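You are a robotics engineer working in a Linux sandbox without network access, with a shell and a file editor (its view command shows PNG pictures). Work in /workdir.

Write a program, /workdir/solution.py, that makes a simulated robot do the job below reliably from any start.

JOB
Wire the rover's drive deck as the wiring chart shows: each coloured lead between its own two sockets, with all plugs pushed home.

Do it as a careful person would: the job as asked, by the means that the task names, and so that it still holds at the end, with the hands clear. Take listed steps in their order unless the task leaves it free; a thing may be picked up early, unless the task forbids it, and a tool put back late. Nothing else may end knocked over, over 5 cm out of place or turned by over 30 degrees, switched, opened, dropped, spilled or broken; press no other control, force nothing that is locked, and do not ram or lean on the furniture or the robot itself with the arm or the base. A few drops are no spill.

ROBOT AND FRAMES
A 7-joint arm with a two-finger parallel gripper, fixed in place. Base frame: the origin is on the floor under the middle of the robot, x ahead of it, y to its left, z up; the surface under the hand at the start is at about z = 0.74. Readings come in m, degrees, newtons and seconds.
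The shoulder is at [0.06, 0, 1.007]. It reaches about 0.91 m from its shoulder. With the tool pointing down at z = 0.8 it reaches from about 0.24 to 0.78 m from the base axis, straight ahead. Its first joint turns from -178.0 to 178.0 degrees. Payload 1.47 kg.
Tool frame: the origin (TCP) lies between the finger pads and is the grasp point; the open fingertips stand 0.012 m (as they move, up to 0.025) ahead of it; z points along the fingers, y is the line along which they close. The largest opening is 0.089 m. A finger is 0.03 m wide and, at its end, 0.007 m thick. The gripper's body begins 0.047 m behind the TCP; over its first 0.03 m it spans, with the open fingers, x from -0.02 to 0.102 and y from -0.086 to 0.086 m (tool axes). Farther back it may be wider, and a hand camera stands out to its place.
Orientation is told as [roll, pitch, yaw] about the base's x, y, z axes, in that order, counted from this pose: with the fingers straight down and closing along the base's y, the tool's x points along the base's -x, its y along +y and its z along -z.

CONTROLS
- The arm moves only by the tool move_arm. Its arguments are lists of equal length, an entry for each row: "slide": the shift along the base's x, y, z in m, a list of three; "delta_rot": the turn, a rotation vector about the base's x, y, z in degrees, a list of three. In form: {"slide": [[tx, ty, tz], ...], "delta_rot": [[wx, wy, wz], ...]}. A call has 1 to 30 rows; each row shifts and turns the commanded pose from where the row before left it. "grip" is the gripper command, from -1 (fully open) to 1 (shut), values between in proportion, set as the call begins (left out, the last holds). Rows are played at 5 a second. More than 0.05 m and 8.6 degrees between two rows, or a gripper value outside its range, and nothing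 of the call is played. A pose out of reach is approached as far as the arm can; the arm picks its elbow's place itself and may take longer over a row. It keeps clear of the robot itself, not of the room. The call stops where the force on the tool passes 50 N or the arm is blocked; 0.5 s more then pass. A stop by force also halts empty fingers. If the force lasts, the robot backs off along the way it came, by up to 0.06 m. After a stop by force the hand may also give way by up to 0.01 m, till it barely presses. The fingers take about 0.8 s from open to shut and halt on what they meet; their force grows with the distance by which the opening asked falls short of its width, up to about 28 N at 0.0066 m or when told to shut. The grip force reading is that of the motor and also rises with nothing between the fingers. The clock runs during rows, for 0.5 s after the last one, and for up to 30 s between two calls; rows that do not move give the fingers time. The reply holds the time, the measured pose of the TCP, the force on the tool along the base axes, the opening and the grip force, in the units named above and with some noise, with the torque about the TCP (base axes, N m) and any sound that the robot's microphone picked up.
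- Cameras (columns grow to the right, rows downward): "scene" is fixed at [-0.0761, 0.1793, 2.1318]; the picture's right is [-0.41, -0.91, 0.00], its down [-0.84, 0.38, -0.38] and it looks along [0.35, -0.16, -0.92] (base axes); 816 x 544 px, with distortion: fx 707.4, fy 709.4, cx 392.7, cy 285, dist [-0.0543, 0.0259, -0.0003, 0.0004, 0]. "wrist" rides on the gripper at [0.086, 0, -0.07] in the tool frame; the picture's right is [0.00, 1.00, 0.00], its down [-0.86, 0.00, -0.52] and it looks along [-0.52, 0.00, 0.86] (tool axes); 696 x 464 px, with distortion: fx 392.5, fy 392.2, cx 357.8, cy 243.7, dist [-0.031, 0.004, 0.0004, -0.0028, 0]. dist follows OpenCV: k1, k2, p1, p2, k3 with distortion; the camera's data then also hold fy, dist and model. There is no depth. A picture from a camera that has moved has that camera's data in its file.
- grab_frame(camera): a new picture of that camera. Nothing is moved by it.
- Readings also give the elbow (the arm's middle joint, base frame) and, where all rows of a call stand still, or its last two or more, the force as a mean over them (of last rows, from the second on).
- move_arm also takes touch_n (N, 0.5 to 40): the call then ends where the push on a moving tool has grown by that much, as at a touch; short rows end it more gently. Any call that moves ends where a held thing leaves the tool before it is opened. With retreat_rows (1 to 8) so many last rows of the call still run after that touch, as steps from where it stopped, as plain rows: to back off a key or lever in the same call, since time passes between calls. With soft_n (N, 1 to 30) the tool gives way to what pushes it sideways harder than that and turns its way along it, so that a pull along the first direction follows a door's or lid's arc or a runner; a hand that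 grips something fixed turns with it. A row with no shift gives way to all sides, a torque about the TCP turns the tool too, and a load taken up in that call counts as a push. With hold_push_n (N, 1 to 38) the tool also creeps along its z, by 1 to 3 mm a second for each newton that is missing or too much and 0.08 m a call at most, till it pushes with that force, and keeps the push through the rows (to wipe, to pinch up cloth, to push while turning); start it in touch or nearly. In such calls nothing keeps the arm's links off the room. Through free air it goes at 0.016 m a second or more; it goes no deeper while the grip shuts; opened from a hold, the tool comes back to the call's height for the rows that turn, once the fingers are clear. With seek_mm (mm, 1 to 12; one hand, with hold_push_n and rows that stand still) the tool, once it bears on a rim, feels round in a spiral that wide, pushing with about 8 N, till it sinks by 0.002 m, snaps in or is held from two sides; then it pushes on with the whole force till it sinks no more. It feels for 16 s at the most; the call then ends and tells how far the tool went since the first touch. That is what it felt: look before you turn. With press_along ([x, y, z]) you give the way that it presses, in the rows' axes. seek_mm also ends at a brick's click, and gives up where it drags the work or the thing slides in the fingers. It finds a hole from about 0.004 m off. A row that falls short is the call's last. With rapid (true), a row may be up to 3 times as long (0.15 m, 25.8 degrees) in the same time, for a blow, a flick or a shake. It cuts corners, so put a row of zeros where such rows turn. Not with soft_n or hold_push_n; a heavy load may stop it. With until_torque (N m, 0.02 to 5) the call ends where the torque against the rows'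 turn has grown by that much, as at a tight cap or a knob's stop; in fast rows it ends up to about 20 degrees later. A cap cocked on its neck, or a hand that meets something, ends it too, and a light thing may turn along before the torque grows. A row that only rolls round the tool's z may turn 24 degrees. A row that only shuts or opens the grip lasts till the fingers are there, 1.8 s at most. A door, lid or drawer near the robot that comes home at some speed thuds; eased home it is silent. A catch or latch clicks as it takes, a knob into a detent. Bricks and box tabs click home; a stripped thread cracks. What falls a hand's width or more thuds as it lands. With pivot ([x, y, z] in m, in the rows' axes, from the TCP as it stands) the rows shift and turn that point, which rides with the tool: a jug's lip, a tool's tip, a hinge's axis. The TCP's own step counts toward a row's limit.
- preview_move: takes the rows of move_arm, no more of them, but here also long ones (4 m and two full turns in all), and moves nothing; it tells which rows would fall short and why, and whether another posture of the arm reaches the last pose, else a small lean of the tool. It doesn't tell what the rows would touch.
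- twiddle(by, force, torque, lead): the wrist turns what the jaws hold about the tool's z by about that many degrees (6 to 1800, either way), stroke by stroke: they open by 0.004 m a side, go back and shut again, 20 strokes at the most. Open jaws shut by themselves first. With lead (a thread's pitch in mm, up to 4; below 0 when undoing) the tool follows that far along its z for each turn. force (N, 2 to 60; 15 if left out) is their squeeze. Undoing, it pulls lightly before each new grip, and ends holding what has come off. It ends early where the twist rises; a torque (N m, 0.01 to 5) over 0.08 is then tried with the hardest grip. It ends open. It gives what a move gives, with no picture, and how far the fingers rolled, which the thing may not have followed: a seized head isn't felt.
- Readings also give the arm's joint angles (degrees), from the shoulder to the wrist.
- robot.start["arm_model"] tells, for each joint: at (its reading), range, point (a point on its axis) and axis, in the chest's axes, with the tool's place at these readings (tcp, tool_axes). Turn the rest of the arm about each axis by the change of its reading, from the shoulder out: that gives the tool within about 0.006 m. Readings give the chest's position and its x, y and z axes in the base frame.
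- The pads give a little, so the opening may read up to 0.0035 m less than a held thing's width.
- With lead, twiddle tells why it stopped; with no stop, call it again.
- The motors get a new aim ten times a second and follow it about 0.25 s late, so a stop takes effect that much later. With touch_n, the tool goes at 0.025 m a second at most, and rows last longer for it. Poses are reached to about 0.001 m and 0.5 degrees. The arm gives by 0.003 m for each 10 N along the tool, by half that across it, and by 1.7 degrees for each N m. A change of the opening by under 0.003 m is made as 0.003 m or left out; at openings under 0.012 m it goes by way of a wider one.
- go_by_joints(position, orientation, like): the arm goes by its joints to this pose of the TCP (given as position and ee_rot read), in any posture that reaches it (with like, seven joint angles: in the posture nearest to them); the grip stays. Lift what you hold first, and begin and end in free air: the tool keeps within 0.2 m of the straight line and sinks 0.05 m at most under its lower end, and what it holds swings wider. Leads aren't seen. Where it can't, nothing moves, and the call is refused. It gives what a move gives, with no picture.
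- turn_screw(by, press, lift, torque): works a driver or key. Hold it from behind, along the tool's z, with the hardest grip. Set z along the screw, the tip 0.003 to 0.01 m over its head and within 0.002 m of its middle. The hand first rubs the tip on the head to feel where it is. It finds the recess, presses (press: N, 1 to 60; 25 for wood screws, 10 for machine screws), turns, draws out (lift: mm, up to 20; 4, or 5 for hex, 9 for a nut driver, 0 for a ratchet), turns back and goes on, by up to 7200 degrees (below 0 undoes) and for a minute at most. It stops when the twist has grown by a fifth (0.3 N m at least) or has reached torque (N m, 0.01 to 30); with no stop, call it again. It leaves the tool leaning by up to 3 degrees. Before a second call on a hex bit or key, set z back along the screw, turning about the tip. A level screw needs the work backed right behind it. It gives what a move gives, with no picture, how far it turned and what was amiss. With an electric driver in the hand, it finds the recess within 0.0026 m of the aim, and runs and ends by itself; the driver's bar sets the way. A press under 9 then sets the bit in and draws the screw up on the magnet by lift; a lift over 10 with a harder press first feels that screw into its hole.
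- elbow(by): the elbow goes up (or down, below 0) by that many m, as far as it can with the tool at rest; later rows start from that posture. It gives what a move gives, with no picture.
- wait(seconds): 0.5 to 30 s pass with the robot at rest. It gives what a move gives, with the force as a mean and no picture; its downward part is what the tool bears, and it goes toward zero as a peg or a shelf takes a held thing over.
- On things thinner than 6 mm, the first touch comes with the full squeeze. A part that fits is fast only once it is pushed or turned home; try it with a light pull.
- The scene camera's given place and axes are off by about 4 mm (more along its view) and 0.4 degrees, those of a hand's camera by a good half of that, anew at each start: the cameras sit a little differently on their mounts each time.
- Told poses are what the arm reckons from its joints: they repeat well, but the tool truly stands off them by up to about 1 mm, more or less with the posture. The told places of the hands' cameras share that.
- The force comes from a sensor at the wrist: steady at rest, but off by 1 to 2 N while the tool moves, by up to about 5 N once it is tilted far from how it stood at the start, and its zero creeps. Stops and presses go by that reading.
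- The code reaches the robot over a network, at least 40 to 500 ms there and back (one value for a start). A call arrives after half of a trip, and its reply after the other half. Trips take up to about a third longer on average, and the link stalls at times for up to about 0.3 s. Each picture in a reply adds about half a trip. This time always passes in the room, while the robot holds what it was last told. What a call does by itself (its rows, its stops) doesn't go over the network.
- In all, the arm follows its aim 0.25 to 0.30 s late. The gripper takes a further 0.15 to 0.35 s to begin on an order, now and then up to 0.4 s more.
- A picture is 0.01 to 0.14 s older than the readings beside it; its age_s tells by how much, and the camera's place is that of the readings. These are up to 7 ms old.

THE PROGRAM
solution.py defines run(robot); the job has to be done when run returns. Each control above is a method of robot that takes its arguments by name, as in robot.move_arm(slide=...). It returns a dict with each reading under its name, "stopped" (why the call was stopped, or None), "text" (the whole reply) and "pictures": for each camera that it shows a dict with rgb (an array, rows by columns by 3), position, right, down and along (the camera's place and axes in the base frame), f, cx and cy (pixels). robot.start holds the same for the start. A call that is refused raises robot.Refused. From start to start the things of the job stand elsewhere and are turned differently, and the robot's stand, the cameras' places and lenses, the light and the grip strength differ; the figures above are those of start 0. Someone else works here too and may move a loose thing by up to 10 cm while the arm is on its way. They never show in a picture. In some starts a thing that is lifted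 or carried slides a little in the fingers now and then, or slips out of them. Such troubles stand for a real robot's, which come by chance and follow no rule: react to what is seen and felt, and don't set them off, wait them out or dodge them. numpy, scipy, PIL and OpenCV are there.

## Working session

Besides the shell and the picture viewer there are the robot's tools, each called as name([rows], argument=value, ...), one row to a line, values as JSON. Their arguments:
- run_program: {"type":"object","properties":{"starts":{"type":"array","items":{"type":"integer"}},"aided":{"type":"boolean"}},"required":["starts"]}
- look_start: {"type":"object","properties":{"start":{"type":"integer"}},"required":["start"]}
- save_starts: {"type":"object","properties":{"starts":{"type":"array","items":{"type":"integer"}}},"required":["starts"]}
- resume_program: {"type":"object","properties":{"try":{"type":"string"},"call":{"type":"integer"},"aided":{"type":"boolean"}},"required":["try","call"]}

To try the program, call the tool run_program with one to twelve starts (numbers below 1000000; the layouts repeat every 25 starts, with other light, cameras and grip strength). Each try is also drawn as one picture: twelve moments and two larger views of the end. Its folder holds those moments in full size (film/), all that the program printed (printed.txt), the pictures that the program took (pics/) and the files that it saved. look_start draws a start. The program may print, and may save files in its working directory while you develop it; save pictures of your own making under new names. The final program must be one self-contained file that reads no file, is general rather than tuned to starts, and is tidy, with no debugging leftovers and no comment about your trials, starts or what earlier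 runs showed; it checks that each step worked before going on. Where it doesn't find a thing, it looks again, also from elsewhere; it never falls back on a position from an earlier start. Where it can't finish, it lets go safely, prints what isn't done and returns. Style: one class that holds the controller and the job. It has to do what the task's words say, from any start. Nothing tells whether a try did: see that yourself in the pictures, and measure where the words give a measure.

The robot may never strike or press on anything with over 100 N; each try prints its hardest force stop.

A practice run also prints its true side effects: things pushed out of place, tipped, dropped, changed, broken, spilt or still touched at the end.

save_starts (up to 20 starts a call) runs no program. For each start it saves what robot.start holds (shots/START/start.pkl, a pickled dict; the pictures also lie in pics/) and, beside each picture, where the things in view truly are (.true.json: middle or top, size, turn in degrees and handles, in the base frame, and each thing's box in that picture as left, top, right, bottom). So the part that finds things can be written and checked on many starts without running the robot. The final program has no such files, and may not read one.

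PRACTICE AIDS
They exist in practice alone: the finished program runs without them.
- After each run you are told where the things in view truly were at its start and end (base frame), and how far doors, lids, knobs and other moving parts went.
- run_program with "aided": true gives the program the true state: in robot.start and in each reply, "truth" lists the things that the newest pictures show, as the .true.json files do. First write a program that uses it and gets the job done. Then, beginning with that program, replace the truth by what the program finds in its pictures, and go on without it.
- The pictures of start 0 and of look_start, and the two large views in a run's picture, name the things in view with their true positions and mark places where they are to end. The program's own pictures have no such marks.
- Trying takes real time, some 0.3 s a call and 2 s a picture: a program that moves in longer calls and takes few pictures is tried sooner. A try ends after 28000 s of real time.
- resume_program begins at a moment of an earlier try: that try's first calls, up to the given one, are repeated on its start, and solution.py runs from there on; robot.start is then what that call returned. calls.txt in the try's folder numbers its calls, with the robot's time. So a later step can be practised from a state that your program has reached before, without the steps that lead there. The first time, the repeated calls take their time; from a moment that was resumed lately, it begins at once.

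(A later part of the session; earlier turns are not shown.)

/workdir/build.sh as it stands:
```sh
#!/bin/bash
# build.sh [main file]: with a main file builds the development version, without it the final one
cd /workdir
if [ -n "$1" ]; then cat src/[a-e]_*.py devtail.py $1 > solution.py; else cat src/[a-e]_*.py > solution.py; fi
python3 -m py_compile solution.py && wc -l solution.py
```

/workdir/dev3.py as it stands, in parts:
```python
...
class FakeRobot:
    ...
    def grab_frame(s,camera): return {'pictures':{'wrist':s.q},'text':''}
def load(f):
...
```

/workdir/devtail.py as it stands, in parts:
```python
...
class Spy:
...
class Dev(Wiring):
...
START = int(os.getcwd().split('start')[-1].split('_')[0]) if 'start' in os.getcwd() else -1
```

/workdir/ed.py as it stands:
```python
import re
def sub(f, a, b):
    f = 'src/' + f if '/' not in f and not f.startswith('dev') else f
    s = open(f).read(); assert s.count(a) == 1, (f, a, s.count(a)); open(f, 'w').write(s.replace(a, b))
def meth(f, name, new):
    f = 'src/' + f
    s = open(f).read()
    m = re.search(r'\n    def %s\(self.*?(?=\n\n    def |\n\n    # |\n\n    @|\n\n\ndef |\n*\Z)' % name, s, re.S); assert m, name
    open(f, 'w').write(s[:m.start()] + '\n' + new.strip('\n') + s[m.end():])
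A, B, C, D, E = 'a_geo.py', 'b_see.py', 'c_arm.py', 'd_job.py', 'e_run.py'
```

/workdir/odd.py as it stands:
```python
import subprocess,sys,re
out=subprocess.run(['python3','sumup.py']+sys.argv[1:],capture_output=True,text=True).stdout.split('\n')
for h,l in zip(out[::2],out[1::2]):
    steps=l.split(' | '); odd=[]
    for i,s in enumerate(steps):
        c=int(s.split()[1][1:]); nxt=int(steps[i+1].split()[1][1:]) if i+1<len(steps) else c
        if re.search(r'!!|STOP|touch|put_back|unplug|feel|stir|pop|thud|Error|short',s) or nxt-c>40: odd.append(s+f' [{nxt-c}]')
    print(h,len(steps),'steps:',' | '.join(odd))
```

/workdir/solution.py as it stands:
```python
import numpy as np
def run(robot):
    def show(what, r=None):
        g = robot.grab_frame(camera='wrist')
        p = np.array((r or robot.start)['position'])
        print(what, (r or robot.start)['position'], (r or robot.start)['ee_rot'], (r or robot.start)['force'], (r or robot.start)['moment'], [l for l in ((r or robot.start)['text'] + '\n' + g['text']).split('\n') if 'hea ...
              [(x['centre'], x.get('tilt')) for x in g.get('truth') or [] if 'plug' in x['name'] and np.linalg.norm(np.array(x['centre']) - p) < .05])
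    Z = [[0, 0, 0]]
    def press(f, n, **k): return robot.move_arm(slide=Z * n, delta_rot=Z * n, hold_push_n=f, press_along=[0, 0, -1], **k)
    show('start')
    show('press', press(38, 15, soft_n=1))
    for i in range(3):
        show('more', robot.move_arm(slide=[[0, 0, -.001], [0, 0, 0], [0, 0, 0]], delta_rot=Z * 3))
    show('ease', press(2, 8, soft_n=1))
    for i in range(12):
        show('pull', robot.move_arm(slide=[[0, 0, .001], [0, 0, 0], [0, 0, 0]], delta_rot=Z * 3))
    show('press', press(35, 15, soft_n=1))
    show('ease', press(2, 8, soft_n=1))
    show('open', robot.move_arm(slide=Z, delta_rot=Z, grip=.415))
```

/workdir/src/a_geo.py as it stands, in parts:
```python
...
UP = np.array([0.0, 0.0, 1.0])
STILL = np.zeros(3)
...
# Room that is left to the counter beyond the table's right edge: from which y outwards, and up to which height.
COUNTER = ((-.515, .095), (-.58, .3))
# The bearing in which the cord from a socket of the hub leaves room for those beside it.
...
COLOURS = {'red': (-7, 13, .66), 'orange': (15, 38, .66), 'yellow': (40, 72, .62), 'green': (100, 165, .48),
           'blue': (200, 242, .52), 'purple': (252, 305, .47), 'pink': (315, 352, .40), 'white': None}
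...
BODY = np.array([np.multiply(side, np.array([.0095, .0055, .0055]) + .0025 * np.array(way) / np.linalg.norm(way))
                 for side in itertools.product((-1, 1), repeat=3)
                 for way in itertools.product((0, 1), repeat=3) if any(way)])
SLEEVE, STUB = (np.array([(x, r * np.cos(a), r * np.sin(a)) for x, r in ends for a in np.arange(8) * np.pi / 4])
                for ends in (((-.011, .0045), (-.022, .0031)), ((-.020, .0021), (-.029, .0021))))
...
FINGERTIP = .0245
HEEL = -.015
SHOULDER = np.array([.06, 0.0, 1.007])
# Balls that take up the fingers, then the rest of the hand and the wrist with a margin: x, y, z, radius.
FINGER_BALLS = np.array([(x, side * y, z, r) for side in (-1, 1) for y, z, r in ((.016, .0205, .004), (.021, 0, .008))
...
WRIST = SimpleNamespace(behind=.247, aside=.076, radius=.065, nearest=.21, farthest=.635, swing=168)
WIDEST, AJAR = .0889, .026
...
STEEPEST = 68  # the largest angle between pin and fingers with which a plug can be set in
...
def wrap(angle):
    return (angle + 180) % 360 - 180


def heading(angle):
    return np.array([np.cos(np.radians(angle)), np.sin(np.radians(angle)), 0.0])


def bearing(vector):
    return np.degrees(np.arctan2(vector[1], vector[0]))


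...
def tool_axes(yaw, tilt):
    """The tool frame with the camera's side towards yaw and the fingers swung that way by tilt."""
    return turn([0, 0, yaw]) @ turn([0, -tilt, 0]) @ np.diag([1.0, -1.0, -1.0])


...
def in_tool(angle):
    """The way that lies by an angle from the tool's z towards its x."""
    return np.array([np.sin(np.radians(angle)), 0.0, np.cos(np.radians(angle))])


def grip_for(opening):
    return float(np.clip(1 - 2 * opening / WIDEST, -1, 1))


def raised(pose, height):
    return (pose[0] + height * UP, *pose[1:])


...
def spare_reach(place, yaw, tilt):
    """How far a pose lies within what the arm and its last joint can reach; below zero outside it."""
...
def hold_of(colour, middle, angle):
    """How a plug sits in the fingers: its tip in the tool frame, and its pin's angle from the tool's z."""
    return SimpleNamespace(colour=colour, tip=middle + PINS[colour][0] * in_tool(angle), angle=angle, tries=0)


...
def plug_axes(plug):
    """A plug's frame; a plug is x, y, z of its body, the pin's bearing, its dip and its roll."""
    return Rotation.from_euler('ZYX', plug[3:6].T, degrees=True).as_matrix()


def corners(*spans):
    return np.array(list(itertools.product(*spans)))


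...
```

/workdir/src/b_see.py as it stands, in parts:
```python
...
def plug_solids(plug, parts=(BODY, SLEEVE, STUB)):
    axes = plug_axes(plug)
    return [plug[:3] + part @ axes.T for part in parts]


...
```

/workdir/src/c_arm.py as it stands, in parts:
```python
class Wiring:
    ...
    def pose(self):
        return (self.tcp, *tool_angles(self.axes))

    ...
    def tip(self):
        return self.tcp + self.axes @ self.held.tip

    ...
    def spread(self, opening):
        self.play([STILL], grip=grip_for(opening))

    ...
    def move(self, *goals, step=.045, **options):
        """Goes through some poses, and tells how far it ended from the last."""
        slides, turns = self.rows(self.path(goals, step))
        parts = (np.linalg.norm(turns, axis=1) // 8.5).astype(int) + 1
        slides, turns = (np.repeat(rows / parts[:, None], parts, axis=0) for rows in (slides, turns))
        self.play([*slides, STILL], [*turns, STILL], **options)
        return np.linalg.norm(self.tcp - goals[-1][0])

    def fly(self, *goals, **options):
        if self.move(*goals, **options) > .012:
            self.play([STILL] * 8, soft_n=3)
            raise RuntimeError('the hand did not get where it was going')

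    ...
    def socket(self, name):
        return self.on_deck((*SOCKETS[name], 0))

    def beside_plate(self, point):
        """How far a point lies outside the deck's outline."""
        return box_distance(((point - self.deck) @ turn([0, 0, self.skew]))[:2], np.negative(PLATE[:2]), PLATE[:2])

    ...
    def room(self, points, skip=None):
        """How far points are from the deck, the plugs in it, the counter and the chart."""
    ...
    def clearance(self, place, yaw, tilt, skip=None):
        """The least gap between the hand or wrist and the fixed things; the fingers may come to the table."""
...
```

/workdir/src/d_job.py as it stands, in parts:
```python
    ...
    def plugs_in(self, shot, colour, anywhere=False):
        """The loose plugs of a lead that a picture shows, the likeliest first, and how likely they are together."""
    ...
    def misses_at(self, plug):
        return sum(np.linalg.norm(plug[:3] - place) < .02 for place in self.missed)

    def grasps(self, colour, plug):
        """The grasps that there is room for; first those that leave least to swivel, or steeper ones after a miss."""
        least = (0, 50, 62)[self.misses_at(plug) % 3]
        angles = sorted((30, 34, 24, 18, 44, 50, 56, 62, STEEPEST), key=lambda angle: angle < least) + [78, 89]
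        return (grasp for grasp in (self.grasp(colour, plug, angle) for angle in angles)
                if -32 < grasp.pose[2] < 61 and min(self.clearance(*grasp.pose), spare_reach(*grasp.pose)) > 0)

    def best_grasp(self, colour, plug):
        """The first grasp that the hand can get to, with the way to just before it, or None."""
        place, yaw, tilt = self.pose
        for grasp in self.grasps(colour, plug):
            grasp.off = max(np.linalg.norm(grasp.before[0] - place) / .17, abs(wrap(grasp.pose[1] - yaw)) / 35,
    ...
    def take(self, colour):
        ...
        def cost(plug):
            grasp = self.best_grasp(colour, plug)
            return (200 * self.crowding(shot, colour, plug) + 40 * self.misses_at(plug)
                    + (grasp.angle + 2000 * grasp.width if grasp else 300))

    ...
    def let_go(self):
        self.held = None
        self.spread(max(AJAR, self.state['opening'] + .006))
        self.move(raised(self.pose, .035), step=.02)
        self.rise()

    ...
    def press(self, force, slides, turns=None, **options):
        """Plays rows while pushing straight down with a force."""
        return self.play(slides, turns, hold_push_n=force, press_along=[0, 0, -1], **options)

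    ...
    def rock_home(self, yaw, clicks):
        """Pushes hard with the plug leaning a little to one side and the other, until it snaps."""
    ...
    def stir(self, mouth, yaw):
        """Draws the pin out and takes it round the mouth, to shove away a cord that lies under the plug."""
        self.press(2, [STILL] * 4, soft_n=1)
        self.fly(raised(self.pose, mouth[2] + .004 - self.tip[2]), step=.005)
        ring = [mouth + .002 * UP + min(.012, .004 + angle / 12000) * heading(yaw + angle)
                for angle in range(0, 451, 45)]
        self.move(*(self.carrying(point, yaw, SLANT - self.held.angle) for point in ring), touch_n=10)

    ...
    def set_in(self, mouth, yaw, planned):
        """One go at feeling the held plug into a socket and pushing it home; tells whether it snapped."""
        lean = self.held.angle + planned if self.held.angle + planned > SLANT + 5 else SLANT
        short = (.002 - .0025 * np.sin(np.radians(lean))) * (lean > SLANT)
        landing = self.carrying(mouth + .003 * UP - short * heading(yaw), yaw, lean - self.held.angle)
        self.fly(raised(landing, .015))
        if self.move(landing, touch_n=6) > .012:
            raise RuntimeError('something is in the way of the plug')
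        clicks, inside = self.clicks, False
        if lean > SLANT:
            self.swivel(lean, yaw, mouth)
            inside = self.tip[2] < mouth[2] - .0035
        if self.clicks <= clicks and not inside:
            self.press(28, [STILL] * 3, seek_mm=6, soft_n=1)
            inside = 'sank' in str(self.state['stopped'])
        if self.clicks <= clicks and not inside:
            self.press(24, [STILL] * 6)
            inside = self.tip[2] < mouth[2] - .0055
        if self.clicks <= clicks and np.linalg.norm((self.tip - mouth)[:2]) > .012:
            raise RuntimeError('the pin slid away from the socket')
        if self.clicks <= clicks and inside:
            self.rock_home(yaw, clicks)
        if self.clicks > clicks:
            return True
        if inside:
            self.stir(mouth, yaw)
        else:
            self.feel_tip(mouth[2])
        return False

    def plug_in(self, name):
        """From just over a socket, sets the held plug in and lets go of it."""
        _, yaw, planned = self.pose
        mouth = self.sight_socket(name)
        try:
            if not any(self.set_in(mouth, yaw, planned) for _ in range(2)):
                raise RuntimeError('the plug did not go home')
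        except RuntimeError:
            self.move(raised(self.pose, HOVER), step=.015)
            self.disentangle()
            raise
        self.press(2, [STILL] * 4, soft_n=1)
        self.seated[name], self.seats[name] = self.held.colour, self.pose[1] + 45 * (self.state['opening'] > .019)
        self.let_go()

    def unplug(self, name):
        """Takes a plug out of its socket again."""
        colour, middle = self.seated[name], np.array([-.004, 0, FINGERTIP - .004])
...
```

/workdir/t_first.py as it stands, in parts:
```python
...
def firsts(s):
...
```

```bash
cd /workdir && cp -r src old/src_025 && python3 - <<'E'
from ed import *
# counter
sub(A,"COUNTER = ((-.515, .095), (-.58, .3))","COUNTER = ((-.492, .1), (-.58, .3))")
sub(A,"""HEEL = -.015
""","""HEEL = -.015
FINGER_ENDS = np.array([(x, y, FINGERTIP) for x in (HEEL, -HEEL) for y in (-.016, .016)])
""")
meth(D,'grasp','''
    def grasp(self, colour, plug, angle, askew=0):
        """How to take a plug by the back half of its body, with its pin at an angle to the fingers."""
        pin, anchor, ahead = plug_axes(plug)[:, 0], self.anchor(colour), bearing(plug[:3] - SHOULDER)
        yaw = bearing(plug[:3] - self.socket(anchor)) if anchor and pin[2] < -.8 else bearing(pin)
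        yaw = yaw if abs(pin @ heading(yaw + 90)) < .2 else bearing(pin)
        yaw = ahead + np.clip(wrap(yaw + askew - ahead), 2 - WRIST.swing, WRIST.swing - 2)
        tilt = np.degrees(np.arctan2(pin @ heading(yaw), -pin[2])) - angle
        axes = tool_axes(yaw, tilt)
        sine, _, cosine = in_tool(angle)
        for below in np.arange(.007, .001, -.0005):
            along = min(below / cosine, -HEEL)
            middle = np.array([HEEL + along, 0, FINGERTIP - (below - along * cosine) / sine]) + .001 * in_tool(angle)
            place = plug[:3] - axes @ middle
            ends = place + FINGER_ENDS @ axes.T
            if min(ends[:, 2].min() - self.table, self.room(ends).min()) > .0008:
                break
        width = 2 * np.abs((np.vstack(plug_solids(plug, (BODY, SLEEVE))) - plug[:3]) @ axes[:, 1]).max()
        back = -axes @ in_tool(-38 if self.beside_plate(plug[:3]) > .015 else -np.clip(tilt, 0, 38))
        return SimpleNamespace(pose=(place, yaw, tilt), angle=angle, askew=askew, plug=plug, width=width, back=back,
                               before=(place + .07 * back, yaw, tilt))
''')
meth(D,'grasps','''
    def grasps(self, colour, plug):
        """The grasps that there is room for; first those that leave least to swivel, or steeper ones after a miss."""
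        least = (0, 50, 62)[self.misses_at(plug) % 3]
        angles = sorted((30, 34, 24, 18, 44, 50, 56, 62, STEEPEST), key=lambda angle: angle < least) + [78, 89]
        ways = [(angle, 0) for angle in angles]
        if self.beside_plate(plug[:3]) > .05:
            ways += [(angle, side * askew) for askew in (15, 25, 35, 45) for side in (-1, 1) for angle in (34, 44)]
        return (grasp for grasp in (self.grasp(colour, plug, *way) for way in ways) if -32 < grasp.pose[2] < 61
                and min(self.clearance(*grasp.pose), spare_reach(*grasp.pose)) > 0)
''')
meth(D,'pick_up','''
    def rake(self, grasp):
        """Opens the fingers along the table as far as there is room, to shove aside what is in their way."""
        def fits(opening):
            knuckles = self.tcp + corners((0,), (-.05 - opening / 2, .05 + opening / 2), (-.05,)) @ self.axes.T
            return self.beside_plate(grasp.plug[:3]) > 0 and self.room(knuckles).min() > .008

        self.press(6, [STILL] * 10, grip=grip_for(next(filter(fits, (WIDEST, .07, .05)), AJAR + .006)))
        self.move(raised(self.pose, .025), grasp.before, touch_n=15)
        self.spread(AJAR)

    def pick_up(self, colour, grasp):
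        """Closes the fingers on a plug and lifts it; one that they can only get askew is dragged into the open."""
        place, yaw, tilt = grasp.pose
        self.fly(grasp.before, (place + .03 * grasp.back, yaw, tilt), grip=grip_for(max(AJAR, grasp.width + .009)))
        if self.move((place + .012 * grasp.back, yaw, tilt), grasp.pose, step=.025, touch_n=8) < .003:
            self.spread(0)
            if grasp.askew:
                aside = heading(grasp.plug[3] - np.copysign(90, grasp.askew))
                self.move((place + .045 * aside + .003 * UP, yaw, tilt), touch_n=8)
                self.let_go()
                raise RuntimeError('there was no room to take the plug')
        if not .0135 < self.state['opening'] < (.0178 if grasp.width < .0175 else .0235):
            self.rake(grasp)
            raise RuntimeError('the fingers did not close on the plug')
        self.held = hold_of(colour, (grasp.plug[:3] - self.tcp) @ self.axes * (1, 0, 1), grasp.angle)
        self.fly(raised(grasp.pose, .04))
''')
sub(D,"(grasp.angle + 2000 * grasp.width if grasp else 300))","(grasp.angle + 2 * abs(grasp.askew) + 2000 * grasp.width if grasp else 300))")
sub(D,"""            self.press(24, [STILL] * 6)
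            inside = self.tip[2] < mouth[2] - .0055
""","""            self.press(24, [STILL] * 6)
""")
sub(D,"""        if self.clicks <= clicks and inside:
            self.rock_home(yaw, clicks)
        if self.clicks > clicks:
            return True
        if inside:
""","""        if self.clicks <= clicks and (inside or self.tip[2] < mouth[2] - .001):
            self.rock_home(yaw, clicks)
        if self.clicks > clicks:
            return True
        if inside or self.tip[2] < mouth[2] - .0065:
""")
sub(D,"""        self.press(2, [STILL] * 4, soft_n=1)
        self.seated[name], self.seats[name] = self.held.colour, self.pose[1] + 45 * (self.state['opening'] > .019)
        self.let_go()
""","""        self.seated[name], self.seats[name] = self.held.colour, self.pose[1] + 45 * (self.state['opening'] > .019)
        self.held = None
        self.push_fully(mouth)
        self.let_go()
""")
sub(D,"""    def plug_in(self, name):""","""    def push_fully(self, mouth):
        \"\"\"Pushes a plug that has snapped to the end of its way; fingers that stand on the block take it higher.\"\"\"
        gap = (self.tcp + FINGER_ENDS @ self.axes.T)[:, 2].min() - mouth[2]
        if gap < .0025:
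            self.press(2, [STILL] * 4, soft_n=1)
            self.spread(self.state['opening'] + .006)
            self.move(raised(self.pose, .004))
            self.spread(0)
        self.press(30, [STILL] * 7, soft_n=1)
        self.press(2, [STILL] * 4, soft_n=1)

    def plug_in(self, name):""")
E
cat > m_push.py <<'E'
def run(robot):
    w = Dev(Spy(robot))
    mouth = np.array({65: [.4171, -.0769, .7722], 57: [.5553, .1039, .7721]}[START])
    def show(what):
        g = robot.grab_frame(camera='wrist')
        print(what, w.tcp, [(x['centre'], x.get('tilt')) for x in g.get('truth') or [] if 'plug' in x['name'] and np.linalg.norm(np.array(x['centre']) - mouth) < .03])
    show('start')
    w.push_fully(mouth)
    show('pushed')
    w.spread(AJAR)
    show('open')
    print(open('log.txt').read())
E
./build.sh m_push.py
```

```text
1531 solution.py
```

resume_program(try="025_start65", call=102, aided=true)

```text
start 65: the program ran to its end; ended at 211 s after 10 calls; force stops 0; side effects: none; picture: runs/028_start65/film.png
truly, at the start (base frame, m): red lead middle [0.528, 0.316, 0.744]; red plug middle [0.391, 0.316, 0.748], turned -90.0 degrees; red plug middle [0.665, 0.316, 0.748], turned -90.0 degrees; yellow lead middle [0.446, -0.366, 0.745]; yellow plug middle [0.324, -0.428, 0.748], turned -61.0 degrees; yellow plug middle [0.572, -0.312, 0.748], turned -69.0 degrees; blue lead middle [0.373, 0.404, 0.744]; blue plug middle [0.508, 0.383, 0.748], turned -99.0 degrees; white lead middle [0.396, 0.206, 0.744]; white plug middle [0.259, 0.204, 0.748], turned -89.0 degrees; white plug middle [0.534, 0.201, 0.748], turned -96.0 degrees; green lead middle [0.377, -0.221, 0.744]; green plug middle [0.242, -0.238, 0.748],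 turned -83.0 degrees; green plug middle [0.513, -0.205, 0.748], turned -83.0 degrees; orange lead middle [0.381, 0.274, 0.744]; orange plug middle [0.517, 0.285, 0.748], turned -86.0 degrees
truly, at the end (base frame, m): yellow lead middle [0.444, -0.358, 0.745]; yellow plug middle [0.325, -0.426, 0.748], turned -58.0 degrees; yellow plug middle [0.571, -0.31, 0.748], turned -77.0 degrees; blue lead middle [0.373, 0.404, 0.744]; blue plug middle [0.238, 0.424, 0.748], turned -99.0 degrees; blue plug middle [0.508, 0.383, 0.748], turned -99.0 degrees; white lead middle [0.404, -0.169, 0.808]; white plug middle [0.439, -0.281, 0.753], turned 30.0 degrees; white plug middle [0.414, -0.078, 0.787], turned -42.0 degrees; green lead middle [0.377, -0.221, 0.744]; green plug middle [0.242, -0.238, 0.748], turned -83.0 degrees; green plug middle [0.513, -0.205, 0.748], turned -83.0 degrees; orange lead middle [0.381, 0.27, 0.744]; orange plug middle [0.516, 0.284, 0.748], turned -78.0 degrees; purple lead middle [0.419, -0.382, 0.744]; purple plug middle [0.282, -0.382, 0.748], turned -89.0 degrees
start [ 0.4276 -0.0635  0.8018] [([0.414, -0.078, 0.788], 3)]
pushed [ 0.4265 -0.0646  0.802 ] [([0.414, -0.078, 0.787], 3)]
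open [ 0.4264 -0.0646  0.802 ] [([0.414, -0.078, 0.787], 3)]
  1 t199 mo4 hold=2 soft=1 [0.4270 -0.0633 0.8021] [47.8 -26.7] F [-0.3, 3.1, 7.6] M [0.02, 0.1, 0.0] 0.016 27.5 J  
  2 t201 mo1 grip=0.5051 [0.4271 -0.0633 0.8021] [47.8 -26.7] F [0.0, 0.3, 0.3] M [-0.03, -0.05, 0.02] 0.022 0.1 J  
  3 t202 mo2  [0.4253 -0.0645 0.8034] [47.7 -26.5] F [0.0, -0.1, 0.1] M [0.03, -0.04, 0.01] 0.022 0.1 J  
  4 t204 mo1 grip=1.0000 [0.4257 -0.0645 0.8034] [47.8 -26.5] F [1.3, -0.3, 0.1] M [0.01, -0.05, 0.01] 0.016 28.0 J  
  5 t206 mo7 hold=30 soft=1 [0.4267 -0.0646 0.8020] [47.5 -27.5] F [-1.4, -1.4, 29.7] M [0.02, -0.11, 0.07] 0.016 28.3 J  
  6 t208 mo4 hold=2 soft=1 [0.4265 -0.0646 0.8020] [47.7 -27.3] F [1.0, 2.2, 5.0] M [0.08, -0.13, -0.01] 0.016 27.9 J  
  7 t210 mo1 grip=0.4151 [0.4264 -0.0646 0.8020] [47.8 -27.2] F [0.1, 0.1, 0.1] M [0.0, -0.04, 0.01] 0.0258 0.1 J
```

resume_program(try="025_start57", call=430, aided=true)

```text
start 57: the program ran to its end; ended at 786 s after 6 calls; force stops 0; side effects: none; picture: runs/029_start57/film.png
truly, at the start (base frame, m): red lead middle [0.606, 0.334, 0.744]; red plug middle [0.47, 0.32, 0.748], turned -84.0 degrees; red plug middle [0.742, 0.348, 0.748], turned -84.0 degrees; yellow lead middle [0.657, -0.376, 0.744]; yellow plug middle [0.525, -0.411, 0.748], turned -76.0 degrees; yellow plug middle [0.788, -0.336, 0.748], turned -73.0 degrees; blue lead middle [0.528, 0.37, 0.744]; blue plug middle [0.392, 0.368, 0.748], turned -89.0 degrees; blue plug middle [0.665, 0.372, 0.748], turned -89.0 degrees; white lead middle [0.547, 0.2, 0.744]; white plug middle [0.41, 0.201, 0.748], turned -90.0 degrees; white plug middle [0.683, 0.199, 0.748], turned -90.0 degrees; green lead middle [0.535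, -0.273, 0.744]; green plug middle [0.399, -0.255, 0.748], turned -97.0 degrees; green plug middle [0.67, -0.291, 0.748], turned -97.0 degrees; orange lead middle [0.614, 0.225, 0.744]
truly, at the end (base frame, m): red lead middle [0.568, 0.071, 0.855]; red plug middle [0.555, 0.106, 0.788], turned 176.0 degrees; red plug middle [0.565, 0.014, 0.786], turned 168.0 degrees; yellow lead middle [0.593, -0.019, 0.847]; yellow plug middle [0.633, -0.062, 0.786], turned 24.0 degrees; yellow plug middle [0.565, -0.033, 0.786], turned 177.0 degrees; blue lead middle [0.514, -0.136, 0.851]; blue plug middle [0.457, -0.172, 0.786], turned -37.0 degrees; blue plug middle [0.565, -0.08, 0.786], turned -11.0 degrees; white lead middle [0.599, -0.165, 0.858]; white plug middle [0.565, -0.127, 0.786], turned 150.0 degrees; white plug middle [0.633, -0.172, 0.786], turned 179.0 degrees; green lead middle [0.585, 0.03, 0.857]; green plug middle [0.633, 0.048, 0.786], turned 154.0 degrees; green plug middle [0.525, 0.014, 0.786], turned 138.0 degrees; orange lead middle [0.482, 0.002, 0.857]
start [0.5562 0.123  0.8096] [([0.555, 0.107, 0.788], 5)]
pushed [0.5565 0.1233 0.8088] [([0.555, 0.107, 0.788], 6)]
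open [0.5564 0.1232 0.8088] [([0.555, 0.106, 0.788], 4)]
  1 t782 mo7 hold=30 soft=1 [0.5567 0.1241 0.8084] [85.7 -33.8] F [-2.1, -1.2, 28.7] M [-0.24, 0.05, 0.02] 0.016 27.6 J  
  2 t783 mo4 hold=2 soft=1 [0.5565 0.1233 0.8088] [85.9 -32.8] F [0.1, 0.5, 6.6] M [0.07, 0.02, 0.0] 0.016 28.1 J  
  3 t785 mo1 grip=0.4151 [0.5564 0.1232 0.8088] [85.9 -32.7] F [-0.1, -0.3, -0.2] M [0.03, 0.0, 0.01] 0.026 0.0 J
```

```bash
cd /workdir && cat > m_push.py <<'E'
def run(robot):
    w = Dev(Spy(robot))
    mouth = np.array({65: [.4171, -.0769, .7722], 57: [.5553, .1039, .7721]}[START])
    def show(what):
        g = robot.grab_frame(camera='wrist')
        print(what, w.tcp, np.round(w.pose[1:], 1), w.force, w.state['moment'], [(x['centre'], x.get('tilt')) for x in g.get('truth') or [] if 'plug' in x['name'] and np.linalg.norm(np.array(x['centre']) - mouth) < .03])
    show('start')
    ahead = heading(w.pose[1])
    w.press(25, [STILL] * 6); show('stiff')
    for d in (-1, -1, -1, -1, 1, 1, 1):
        w.press(25, [d * .001 * ahead] + [STILL] * 2); show(f'shift {d}')
    w.press(2, [STILL] * 4, soft_n=1); show('ease')
    w.spread(AJAR)
    show('open')
E
./build.sh m_push.py
```

```text
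1533 solution.py
```

resume_program(try="025_start57", call=430, aided=true)

```text
start 57: the program ran to its end; ended at 797 s after 21 calls; force stops 0; side effects: none; picture: runs/030_start57/film.png
truly, at the start (base frame, m): red lead middle [0.606, 0.334, 0.744]; red plug middle [0.47, 0.32, 0.748], turned -84.0 degrees; red plug middle [0.742, 0.348, 0.748], turned -84.0 degrees; yellow lead middle [0.657, -0.376, 0.744]; yellow plug middle [0.525, -0.411, 0.748], turned -76.0 degrees; yellow plug middle [0.788, -0.336, 0.748], turned -73.0 degrees; blue lead middle [0.528, 0.37, 0.744]; blue plug middle [0.392, 0.368, 0.748], turned -89.0 degrees; blue plug middle [0.665, 0.372, 0.748], turned -89.0 degrees; white lead middle [0.547, 0.2, 0.744]; white plug middle [0.41, 0.201, 0.748], turned -90.0 degrees; white plug middle [0.683, 0.199, 0.748], turned -90.0 degrees; green lead middle [0.535, -0.273, 0.744]; green plug middle [0.399, -0.255, 0.748], turned -97.0 degrees; green plug middle [0.67, -0.291, 0.748], turned -97.0 degrees; orange lead middle [0.614, 0.225, 0.744]
truly, at the end (base frame, m): red lead middle [0.568, 0.071, 0.855]; red plug middle [0.555, 0.106, 0.787], turned 177.0 degrees; red plug middle [0.565, 0.014, 0.786], turned 168.0 degrees; yellow lead middle [0.593, -0.019, 0.847]; yellow plug middle [0.633, -0.062, 0.786], turned 24.0 degrees; yellow plug middle [0.565, -0.033, 0.786], turned 177.0 degrees; blue lead middle [0.514, -0.136, 0.851]; blue plug middle [0.457, -0.172, 0.786], turned -37.0 degrees; blue plug middle [0.565, -0.08, 0.786], turned -11.0 degrees; white lead middle [0.599, -0.165, 0.858]; white plug middle [0.565, -0.127, 0.786], turned 150.0 degrees; white plug middle [0.633, -0.172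, 0.786], turned 179.0 degrees; green lead middle [0.585, 0.03, 0.857]; green plug middle [0.633, 0.048, 0.786], turned 154.0 degrees; green plug middle [0.525, 0.014, 0.786], turned 138.0 degrees; orange lead middle [0.482, 0.002, 0.857]
start [0.5562 0.123  0.8096] [ 86.2 -31.5] [ 0.2  0.2 -0.5] [0.12, -0.01, 0.03] [([0.555, 0.107, 0.788], 5)]
stiff [0.5566 0.1234 0.8091] [ 85.8 -32.2] [-10.4  -2.6  24.7] [-0.34, 0.41, -0.16] [([0.555, 0.107, 0.788], 6)]
shift -1 [0.5567 0.1233 0.8091] [ 85.8 -32.1] [-10.2  -1.   24.5] [-0.3, 0.41, -0.17] [([0.555, 0.107, 0.788], 6)]
shift -1 [0.5566 0.1233 0.809 ] [ 85.9 -32. ] [-9.5 -0.6 25.2] [-0.31, 0.36, -0.14] [([0.555, 0.107, 0.788], 6)]
shift -1 [0.5567 0.1232 0.809 ] [ 85.9 -31.9] [-10.4   0.2  25.5] [-0.27, 0.4, -0.15] [([0.555, 0.107, 0.788], 6)]
shift -1 [0.5567 0.1231 0.809 ] [ 86.  -31.8] [-10.2   1.6  25.3] [-0.2, 0.41, -0.18] [([0.555, 0.107, 0.787], 6)]
shift 1 [0.5567 0.1232 0.8089] [ 85.9 -31.8] [-9.7  0.4 23.7] [-0.21, 0.38, -0.16] [([0.555, 0.107, 0.787], 6)]
shift 1 [0.5567 0.1232 0.8088] [ 85.9 -31.9] [-9.4 -0.6 25.2] [-0.25, 0.36, -0.15] [([0.555, 0.107, 0.787], 6)]
shift 1 [0.5568 0.1232 0.8088] [ 85.8 -32. ] [-10.2  -1.1  24.3] [-0.25, 0.41, -0.17] [([0.555, 0.107, 0.787], 6)]
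ease [0.5555 0.1227 0.809 ] [ 86.6 -30.9] [-0.2  0.3  3.3] [0.03, 0.05, -0.02] [([0.555, 0.106, 0.787], 5)]
open [0.555  0.122  0.8073] [ 86.7 -30.9] [ 0.  -0.2 -0.1] [0.05, 0.03, 0.0] [([0.555, 0.106, 0.787], 4)]
```

```bash
cd /workdir && python3 - <<'E'
from ed import *
meth(D,'push_fully','''
    def push_fully(self, mouth):
        """If the fingers came down on the block before the plug, takes it higher and pushes it to the end."""
        self.press(2, [STILL] * 4, soft_n=1)
        if (self.tcp + FINGER_ENDS @ self.axes.T)[:, 2].min() < mouth[2] + .002:
            self.spread(self.state['opening'] + .006)
            self.move(raised(self.pose, .005))
            self.spread(0)
            self.press(30, [STILL] * 7, soft_n=1)
            self.press(2, [STILL] * 4, soft_n=1)
''')
E
cat t_first.py; cat > t_purp.py <<'E'
from dev3 import *
import dev3
from t_first import firsts
PLAN={'red': ('1', 'BATTERY'), 'orange': ('6', 'RR'), 'yellow': ('2', 'LM'), 'green': ('5', 'LR'), 'blue': ('3', 'RF'), 'purple': ('7', 'RM'), 'pink': ('8', 'RADIO'), 'white': ('4', 'LF')}
for st in sys.argv[1:]:
    o=firsts(int(st))
    if not o: print(st,'none'); continue
    w,s,q=load(o[-1]); w.plan={c:PLAN[c] for c in COLOURS}
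    for c in COLOURS:
        ps,m=w.plugs_in(s,c)
        if m<1: continue
        for p in ps:
            gs=list(w.grasps(c,p))
            if (p[:3]-w.deck)[1]<-.39: print(st,c,(p[:3]-w.deck).round(3),round(p[3]),[(g.angle,g.askew,round(w.clearance(*g.pose),3),round(g.width,3)) for g in gs[:3]])
E
python3 t_purp.py $(seq 0 24) 63 68 2>&1 | tail -60
```

```text
import glob,pickle,cv2,numpy as np,sys
def firsts(s):
    for r in sorted(glob.glob(f'runs/*_start{s}'))[::-1]:
        out={}
        for f in sorted(glob.glob(r+'/q*.pkl'))[:12]:
            try: q=pickle.load(open(f,'rb'))
            except Exception: continue
            if 'deck' in q and q['tcp'][2]>1.12 and abs(q['tcp'][1]-q['deck'][1])>.15 and not q['seated'] and abs(q['R'][0,1])>.9:
                out.setdefault(int(np.sign(q['tcp'][1]-q['deck'][1])),f)
        if len(out)==2: return out
if __name__=='__main__':
    ims=[]
    for s in range(25):
        o=firsts(s)
        if not o: print('none',s); continue
        for side in(-1,1):
            q=pickle.load(open(o[side],'rb')); im=cv2.imread(o[side][:-3]+'png') if q['rgb'] is None else q['rgb'][...,::-1].copy()
            im=im[0:300,130:580].copy(); cv2.putText(im,f'{s} {side}',(4,14),0,.5,(0,255,255),1); ims.append(cv2.resize(im,(360,240),interpolation=cv2.INTER_AREA))
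    while len(ims)%24: ims.append(ims[0]*0)
    for k in range(len(ims)//24):
        cv2.imwrite(f'v/first{k}.png',np.vstack([np.hstack(ims[24*k+i:24*k+i+4]) for i in range(0,24,4)]))
0 purple [ 0.223 -0.409 -0.025] 5 [(30, 0, np.float64(0.011), np.float64(0.016)), (34, 0, np.float64(0.012), np.float64(0.016)), (44, 0, np.float64(0.012), np.float64(0.016))]
0 purple [-0.05  -0.428 -0.025] 185 [(30, 0, np.float64(0.005), np.float64(0.016)), (34, 0, np.float64(0.004), np.float64(0.016)), (44, 0, np.float64(0.004), np.float64(0.016))]
1 purple [ 0.258 -0.431 -0.022] -4 [(44, 0, np.float64(0.002), np.float64(0.017)), (50, 0, np.float64(0.001), np.float64(0.017)), (56, 0, np.float64(0.001), np.float64(0.017))]
1 purple [-0.013 -0.396 -0.025] 174 [(56, 0, np.float64(0.026), np.float64(0.016)), (62, 0, np.float64(0.026), np.float64(0.016)), (68, 0, np.float64(0.027), np.float64(0.016))]
2 purple [-0.026 -0.439 -0.025] 206 [(30, 0, np.float64(0.015), np.float64(0.016)), (34, 0, np.float64(0.011), np.float64(0.016)), (44, 0, np.float64(0.002), np.float64(0.016))]
3 purple [ 0.191 -0.411 -0.023] 353 [(44, 0, np.float64(0.023), np.float64(0.017)), (50, 0, np.float64(0.023), np.float64(0.017)), (56, 0, np.float64(0.022), np.float64(0.017))]
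4 none
5 purple [ 0.149 -0.404 -0.024] 1 [(30, 0, np.float64(0.019), np.float64(0.016)), (34, 0, np.float64(0.021), np.float64(0.016)), (44, 0, np.float64(0.021), np.float64(0.016))]
5 purple [-0.124 -0.406 -0.025] 182 [(30, 0, np.float64(0.019), np.float64(0.016)), (34, 0, np.float64(0.022), np.float64(0.016)), (44, 0, np.float64(0.022), np.float64(0.016))]
6 purple [-0.011 -0.434 -0.024] 195 [(34, 25, np.float64(0.022), np.float64(0.024)), (44, 25, np.float64(0.012), np.float64(0.024)), (34, 35, np.float64(0.022), np.float64(0.03))]
8 purple [-0.145 -0.435 -0.024] 184 [(34, 15, np.float64(0.011), np.float64(0.02)), (44, 15, np.float64(0.004), np.float64(0.02)), (34, 25, np.float64(0.017), np.float64(0.024))]
8 purple [ 0.128 -0.423 -0.024] 3 [(44, 0, np.float64(0.0), np.float64(0.016)), (50, 0, np.float64(0.0), np.float64(0.016)), (56, 0, np.float64(0.001), np.float64(0.016))]
9 none
10 none
11 none
12 none
13 none
14 purple [ 0.174 -0.418 -0.025] 352 [(30, 0, np.float64(0.019), np.float64(0.016)), (34, 0, np.float64(0.018), np.float64(0.016)), (44, 0, np.float64(0.017), np.float64(0.016))]
14 purple [-0.1   -0.404 -0.024] 186 [(30, 0, np.float64(0.019), np.float64(0.016)), (34, 0, np.float64(0.022), np.float64(0.016)), (44, 0, np.float64(0.028), np.float64(0.016))]
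15 none
16 purple [-0.15  -0.427 -0.024] 189 [(30, 0, np.float64(0.011), np.float64(0.016)), (34, 0, np.float64(0.01), np.float64(0.016)), (44, 0, np.float64(0.009), np.float64(0.016))]
16 purple [ 0.121 -0.392 -0.025] 8 [(30, 0, np.float64(0.017), np.float64(0.016)), (34, 0, np.float64(0.022), np.float64(0.016)), (44, 0, np.float64(0.027), np.float64(0.016))]
17 purple [ 0.2   -0.444 -0.022] -3 [(44, -15, np.float64(0.001), np.float64(0.021)), (44, -25, np.float64(0.008), np.float64(0.024)), (44, -35, np.float64(0.016), np.float64(0.03))]
17 purple [-0.071 -0.418 -0.024] 176 [(30, 0, np.float64(0.003), np.float64(0.016)), (34, 0, np.float64(0.004), np.float64(0.016)), (44, 0, np.float64(0.004), np.float64(0.016))]
18 none
19 none
20 purple [-0.076 -0.442 -0.025] 190 [(34, 15, np.float64(0.008), np.float64(0.02)), (34, 25, np.float64(0.015), np.float64(0.024)), (44, 25, np.float64(0.002), np.float64(0.024))]
20 purple [ 0.195 -0.401 -0.025] 9 [(30, 0, np.float64(0.004), np.float64(0.016)), (34, 0, np.float64(0.01), np.float64(0.016)), (44, 0, np.float64(0.017), np.float64(0.016))]
22 purple [ 0.228 -0.431 -0.022] 5 [(44, -15, np.float64(0.008), np.float64(0.022)), (44, -25, np.float64(0.017), np.float64(0.024)), (44, -35, np.float64(0.021), np.float64(0.03))]
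22 purple [-0.044 -0.441 -0.025] 184 [(34, 25, np.float64(0.011), np.float64(0.024)), (44, 25, np.float64(0.001), np.float64(0.024)), (34, 35, np.float64(0.018), np.float64(0.03))]
23 purple [ 0.152 -0.392 -0.025] 0 [(30, 0, np.float64(0.019), np.float64(0.016)), (34, 0, np.float64(0.022), np.float64(0.016)), (44, 0, np.float64(0.028), np.float64(0.016))]
63 purple [ 0.177 -0.442 -0.022] 5 [(44, -25, np.float64(0.007), np.float64(0.024)), (44, -35, np.float64(0.015), np.float64(0.03)), (44, -45, np.float64(0.019), np.float64(0.035))]
63 purple [-0.096 -0.453 -0.025] 184 [(34, 35, np.float64(0.006), np.float64(0.03)), (34, 45, np.float64(0.013), np.float64(0.035))]
68 purple [-0.168 -0.443 -0.025] 179 [(34, 25, np.float64(0.006), np.float64(0.024)), (34, 35, np.float64(0.013), np.float64(0.03)), (44, 35, np.float64(0.001), np.float64(0.03))]
68 purple [ 0.106 -0.455 -0.025] -2 [(34, -35, np.float64(0.003), np.float64(0.03)), (34, -45, np.float64(0.011), np.float64(0.035))]
```

```bash
cd /workdir && python3 odd.py 025 | grep start63 | fold -w 220; grep -n "bring_second \[LF" -B12 -A12 runs/025_start63/log.txt | cut -c1-230 | head -60; grep -c "pv " runs/02[45]_*/log.txt
```

```text
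== 025_start63 t 977 22 steps: pur c209 STOP(c217) STOP(c223) !!take:fingers did not close on the plug(c224,p42) [15] | pur c224 STOP(c236) !!take:hand did not get where it was going(c237,p45) [13] | pur c237 touch(c250)
 STOP(c252) !!take:fingers did not close on the plug(c253,p48) [16] | gre c386 touch(c423) !!take:fingers did not close on the plug(c426,p75) [40] | whi c456 !!bring_second:socket is out of reach(c469,p82) [13] | whi c46
9 !!bring_second:socket is out of reach(c469,p82) [0] | whi c469 put_back touch(c566) short(c570) short(c571) >LF snap [126]
541-   pic 80 
542- find_plugs -> [[[0.5385 -0.2645 0.7481 313.6 -0.0139 0.0081]] shot]
543-  460 t789 mo11 grip=0.4151 [0.4412 -0.3352 0.9084] [-46.4 42.4] F [-0.7, -0.1, 0.9] M [0.1, -0.01, 0.05] 0.026 0.1 J  
544-   pic 81 
545-   refit True [0.5384 -0.2644 0.7529 318.0 28.7 7.3] 1.8s
546-  463 t794 mo4 grip=0.4089 [0.5383 -0.2664 0.8481] [-42.0 31.0] F [-0.4, -0.1, 0.5] M [0.06, -0.01, 0.02] 0.026 0.1 J  
547-   pic 82 
548-   refit True [0.5382 -0.2644 0.7540 318.8 28.3 15.0] 4.1s
549-  466 t799 mo3 grip=0.3857 [0.5350 -0.2612 0.8084] [-41.2 31.8] F [-0.2, 0.0, 0.8] M [0.07, 0.03, 0.0] 0.026 0.1 J  
550-  467 t802 mo3 touc=8 [0.5318 -0.2587 0.7791] [-41.2 31.6] F [-0.3, -0.2, 0.6] M [0.07, 0.01, 0.01] 0.026 0.1 J  
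551-  468 t803 mo1 grip=1.0000 [0.5317 -0.2588 0.7791] [-41.2 31.6] F [-0.3, -0.2, 0.6] M [0.08, 0.01, 0.01] 0.016 27.9 J  
552-  469 t804 mo2  [0.5324 -0.2598 0.8190] [-41.1 31.8] F [-0.4, 0.0, 0.5] M [0.06, 0.01, 0.0] 0.016 28.1 J  
553:bring_second [LF 4] call 469
554-     pv would fall short: row 3, 4, 5, 6, 7 (row 3: joint 6, 7 at its end (1 is at the shoulder); short by 0.022 m and 9.0 degrees; another posture of the arm
555-     pv would fall short: row 5, 6, 7, 8, 9, 10 (row 5: joint 6 at its end (1 is at the shoulder); short by 0.013 m and 8.0 degrees; another posture of the ar
556-     pv would fall short: row 2, 3, 4, 5, 6, 7, 8, 9 (row 2: joint 7 at its end (1 is at the shoulder); short by 0.007 m and 2.0 degrees; another posture of t
557-     pv would fall short: row 3, 4, 5, 6, 7, 8 (row 3: joint 6, 7 at its end (1 is at the shoulder); short by 0.009 m and 4.0 degrees; another posture of the 
558-     pv would fall short: row 6, 7, 8, 9, 10, 11 (row 6: joint 6, 7 at its end (1 is at the shoulder); short by 0.023 m and 16.0 degrees; another posture of t
559-     pv would fall short: row 2, 3, 4, 5, 6, 7, 8 (row 2: joint 7 at its end (1 is at the shoulder); short by 0.007 m and 2.0 degrees; another posture of the 
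560-     pv would fall short: row 3, 4, 5, 6, 7 (row 3: joint 6, 7 at its end (1 is at the shoulder); short by 0.019 m and 6.0 degrees; another posture of the arm
561-     pv would fall short: row 5, 6, 7, 8, 9 (row 5: joint 6 at its end (1 is at the shoulder); short by 0.035 m and 16.0 degrees; another posture of the arm r
562-     pv would fall short: row 2, 3, 4, 5, 6, 7, 8, 9 (row 2: joint 7 at its end (1 is at the shoulder); short by 0.007 m and 2.0 degrees; another posture of t
563-     pv would fall short: row 3, 4, 5, 6, 7 (row 3: joint 6, 7 at its end (1 is at the shoulder); short by 0.017 m and 6.0 degrees; another posture of the arm
564-     pv would fall short: row 5, 6, 7, 8, 9 (row 5: joint 6 at its end (1 is at the shoulder); short by 0.037 m and 13.0 degrees; another posture of the arm r
565-     pv would fall short: row 2, 3, 4, 5, 6, 7, 8, 9, 10 (row 2: joint 7 at its end (1 is at the shoulder); short by 0.007 m and 2.0 degrees; another posture 
--
587-     pv would fall short: row 4, 5, 6, 7, 8, 9, 10 (row 4: joint 6, 7 at its end (1 is at the shoulder); short by 0.022 m and 19.0 degrees; another posture of
588-     pv would fall short: row 6, 7, 8, 9, 10, 11, 12, 13 (row 6: joint 6, 7 at its end (1 is at the shoulder); short by 0.008 m and 9.0 degrees; another postu
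589-     pv would fall short: row 2, 3, 4, 5, 6, 7, 8, 9 (row 2: joint 7 at its end (1 is at the shoulder); short by 0.007 m and 2.0 degrees; another posture of t
590-     pv would fall short: row 3, 4, 5, 6, 7, 8, 9, 10 (row 3: joint 6, 7 at its end (1 is at the shoulder); short by 0.004 m and 4.0 degrees; another posture 
591-     pv would fall short: row 6, 7, 8, 9, 10, 11, 12, 13 (row 6: joint 6, 7 at its end (1 is at the shoulder); short by 0.011 m and 14.0 degrees; another post
592-     pv would fall short: row 2, 3, 4, 5, 6, 7, 8, 9, 10 (row 2: joint 7 at its end (1 is at the shoulder); short by 0.007 m and 2.0 degrees; another posture 
593-     pv would fall short: row 5, 6, 7, 8, 9, 11 (row 5: joint 6 at its end (1 is at the shoulder); short by 0.009 m and 8.0 degrees; another posture of the ar
594-     pv would fall short: row 6, 7, 8, 9, 10 (row 6: joint 5, 6 at its end (1 is at the shoulder); short by 0.034 m and 18.0 degrees; another posture of the a
595-     pv would fall short: row 2, 3, 4, 5, 7, 8, 9, 10, 11, 12, 13, 14 (row 2: joint 7 at its end (1 is at the shoulder); short by 0.007 m and 2.0 degrees; ano
596-bring_second !! the socket is out of reach
597-wire_end !! the socket is out of reach
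598-wire_end [white] call 511
599:bring_second [LF 4] call 511
600-     pv would fall short: row 3, 4, 5, 6, 7 (row 3: joint 6, 7 at its end (1 is at the shoulder); short by 0.022 m and 9.0 degrees; another posture of the arm
601-     pv would fall short: row 5, 6, 7, 8, 9, 10 (row 5: joint 6 at its end (1 is at the shoulder); short by 0.013 m and 8.0 degrees; another posture of the ar
602-     pv would fall short: row 2, 3, 4, 5, 6, 7, 8, 9 (row 2: joint 7 at its end (1 is at the shoulder); short by 0.007 m and 2.0 degrees; another posture of t
603-     pv would fall short: row 3, 4, 5, 6, 7, 8 (row 3: joint 6, 7 at its end (1 is at the shoulder); short by 0.009 m and 4.0 degrees; another posture of the 
604-     pv would fall short: row 6, 7, 8, 9, 10, 11 (row 6: joint 6, 7 at its end (1 is at the shoulder); short by 0.023 m and 16.0 degrees; another posture of t
605-     pv would fall short: row 2, 3, 4, 5, 6, 7, 8 (row 2: joint 7 at its end (1 is at the shoulder); short by 0.007 m and 2.0 degrees; another posture of the 
606-     pv would fall short: row 3, 4, 5, 6, 7 (row 3: joint 6, 7 at its end (1 is at the shoulder); short by 0.019 m and 6.0 degrees; another posture of the arm
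607-     pv would fall short: row 5, 6, 7, 8, 9 (row 5: joint 6 at its end (1 is at the shoulder); short by 0.035 m and 16.0 degrees; another posture of the arm r
608-     pv would fall short: row 2, 3, 4, 5, 6, 7, 8, 9 (row 2: joint 7 at its end (1 is at the shoulder); short by 0.007 m and 2.0 degrees; another posture of t
609-     pv would fall short: row 3, 4, 5, 6, 7 (row 3: joint 6, 7 at its end (1 is at the shoulder); short by 0.017 m and 6.0 degrees; another posture of the arm
610-     pv would fall short: row 5, 6, 7, 8, 9 (row 5: joint 6 at its end (1 is at the shoulder); short by 0.037 m and 13.0 degrees; another posture of the arm r
611-     pv would fall short: row 2, 3, 4, 5, 6, 7, 8, 9, 10 (row 2: joint 7 at its end (1 is at the shoulder); short by 0.007 m and 2.0 degrees; another posture 
--
667-   pic 83 
668- find_plugs -> [[[0.6391 -0.2420 0.7509 324.3 11.0 14.1]] shot]
669-  575 t844 mo12 grip=0.4151 [0.5565 -0.3310 0.9124] [-35.9 42.0] F [-0.5, -0.2, 1.0] M [0.1, 0.03, 0.03] 0.026 0.0 J  
670-   pic 84 
671-   refit True [0.6383 -0.2424 0.7548 326.5 19.9 16.3] 0.3s
672-  578 t846 mo5 grip=0.3825 [0.6264 -0.2352 0.8478] [-33.6 40.1] F [-0.3, -0.1, 0.8] M [0.07, 0.05, 0.01] 0.026 0.0 J  
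673-   pic 85 
674-   refit True [0.6384 -0.2416 0.7527 326.6 22.9 8.5] 4.2s
runs/024_start26/log.txt:1
runs/024_start27/log.txt:1
runs/024_start28/log.txt:0
runs/024_start29/log.txt:0
runs/024_start30/log.txt:0
runs/024_start34/log.txt:0
runs/024_start35/log.txt:0
runs/024_start36/log.txt:0
runs/024_start42/log.txt:0
runs/024_start45/log.txt:0
runs/024_start47/log.txt:0
runs/024_start49/log.txt:0
runs/025_start50/log.txt:0
runs/025_start56/log.txt:0
runs/025_start57/log.txt:0
runs/025_start58/log.txt:0
runs/025_start62/log.txt:0
runs/025_start63/log.txt:94
runs/025_start64/log.txt:0
runs/025_start65/log.txt:0
runs/025_start68/log.txt:0
runs/025_start69/log.txt:0
runs/025_start71/log.txt:0
runs/025_start73/log.txt:0
```

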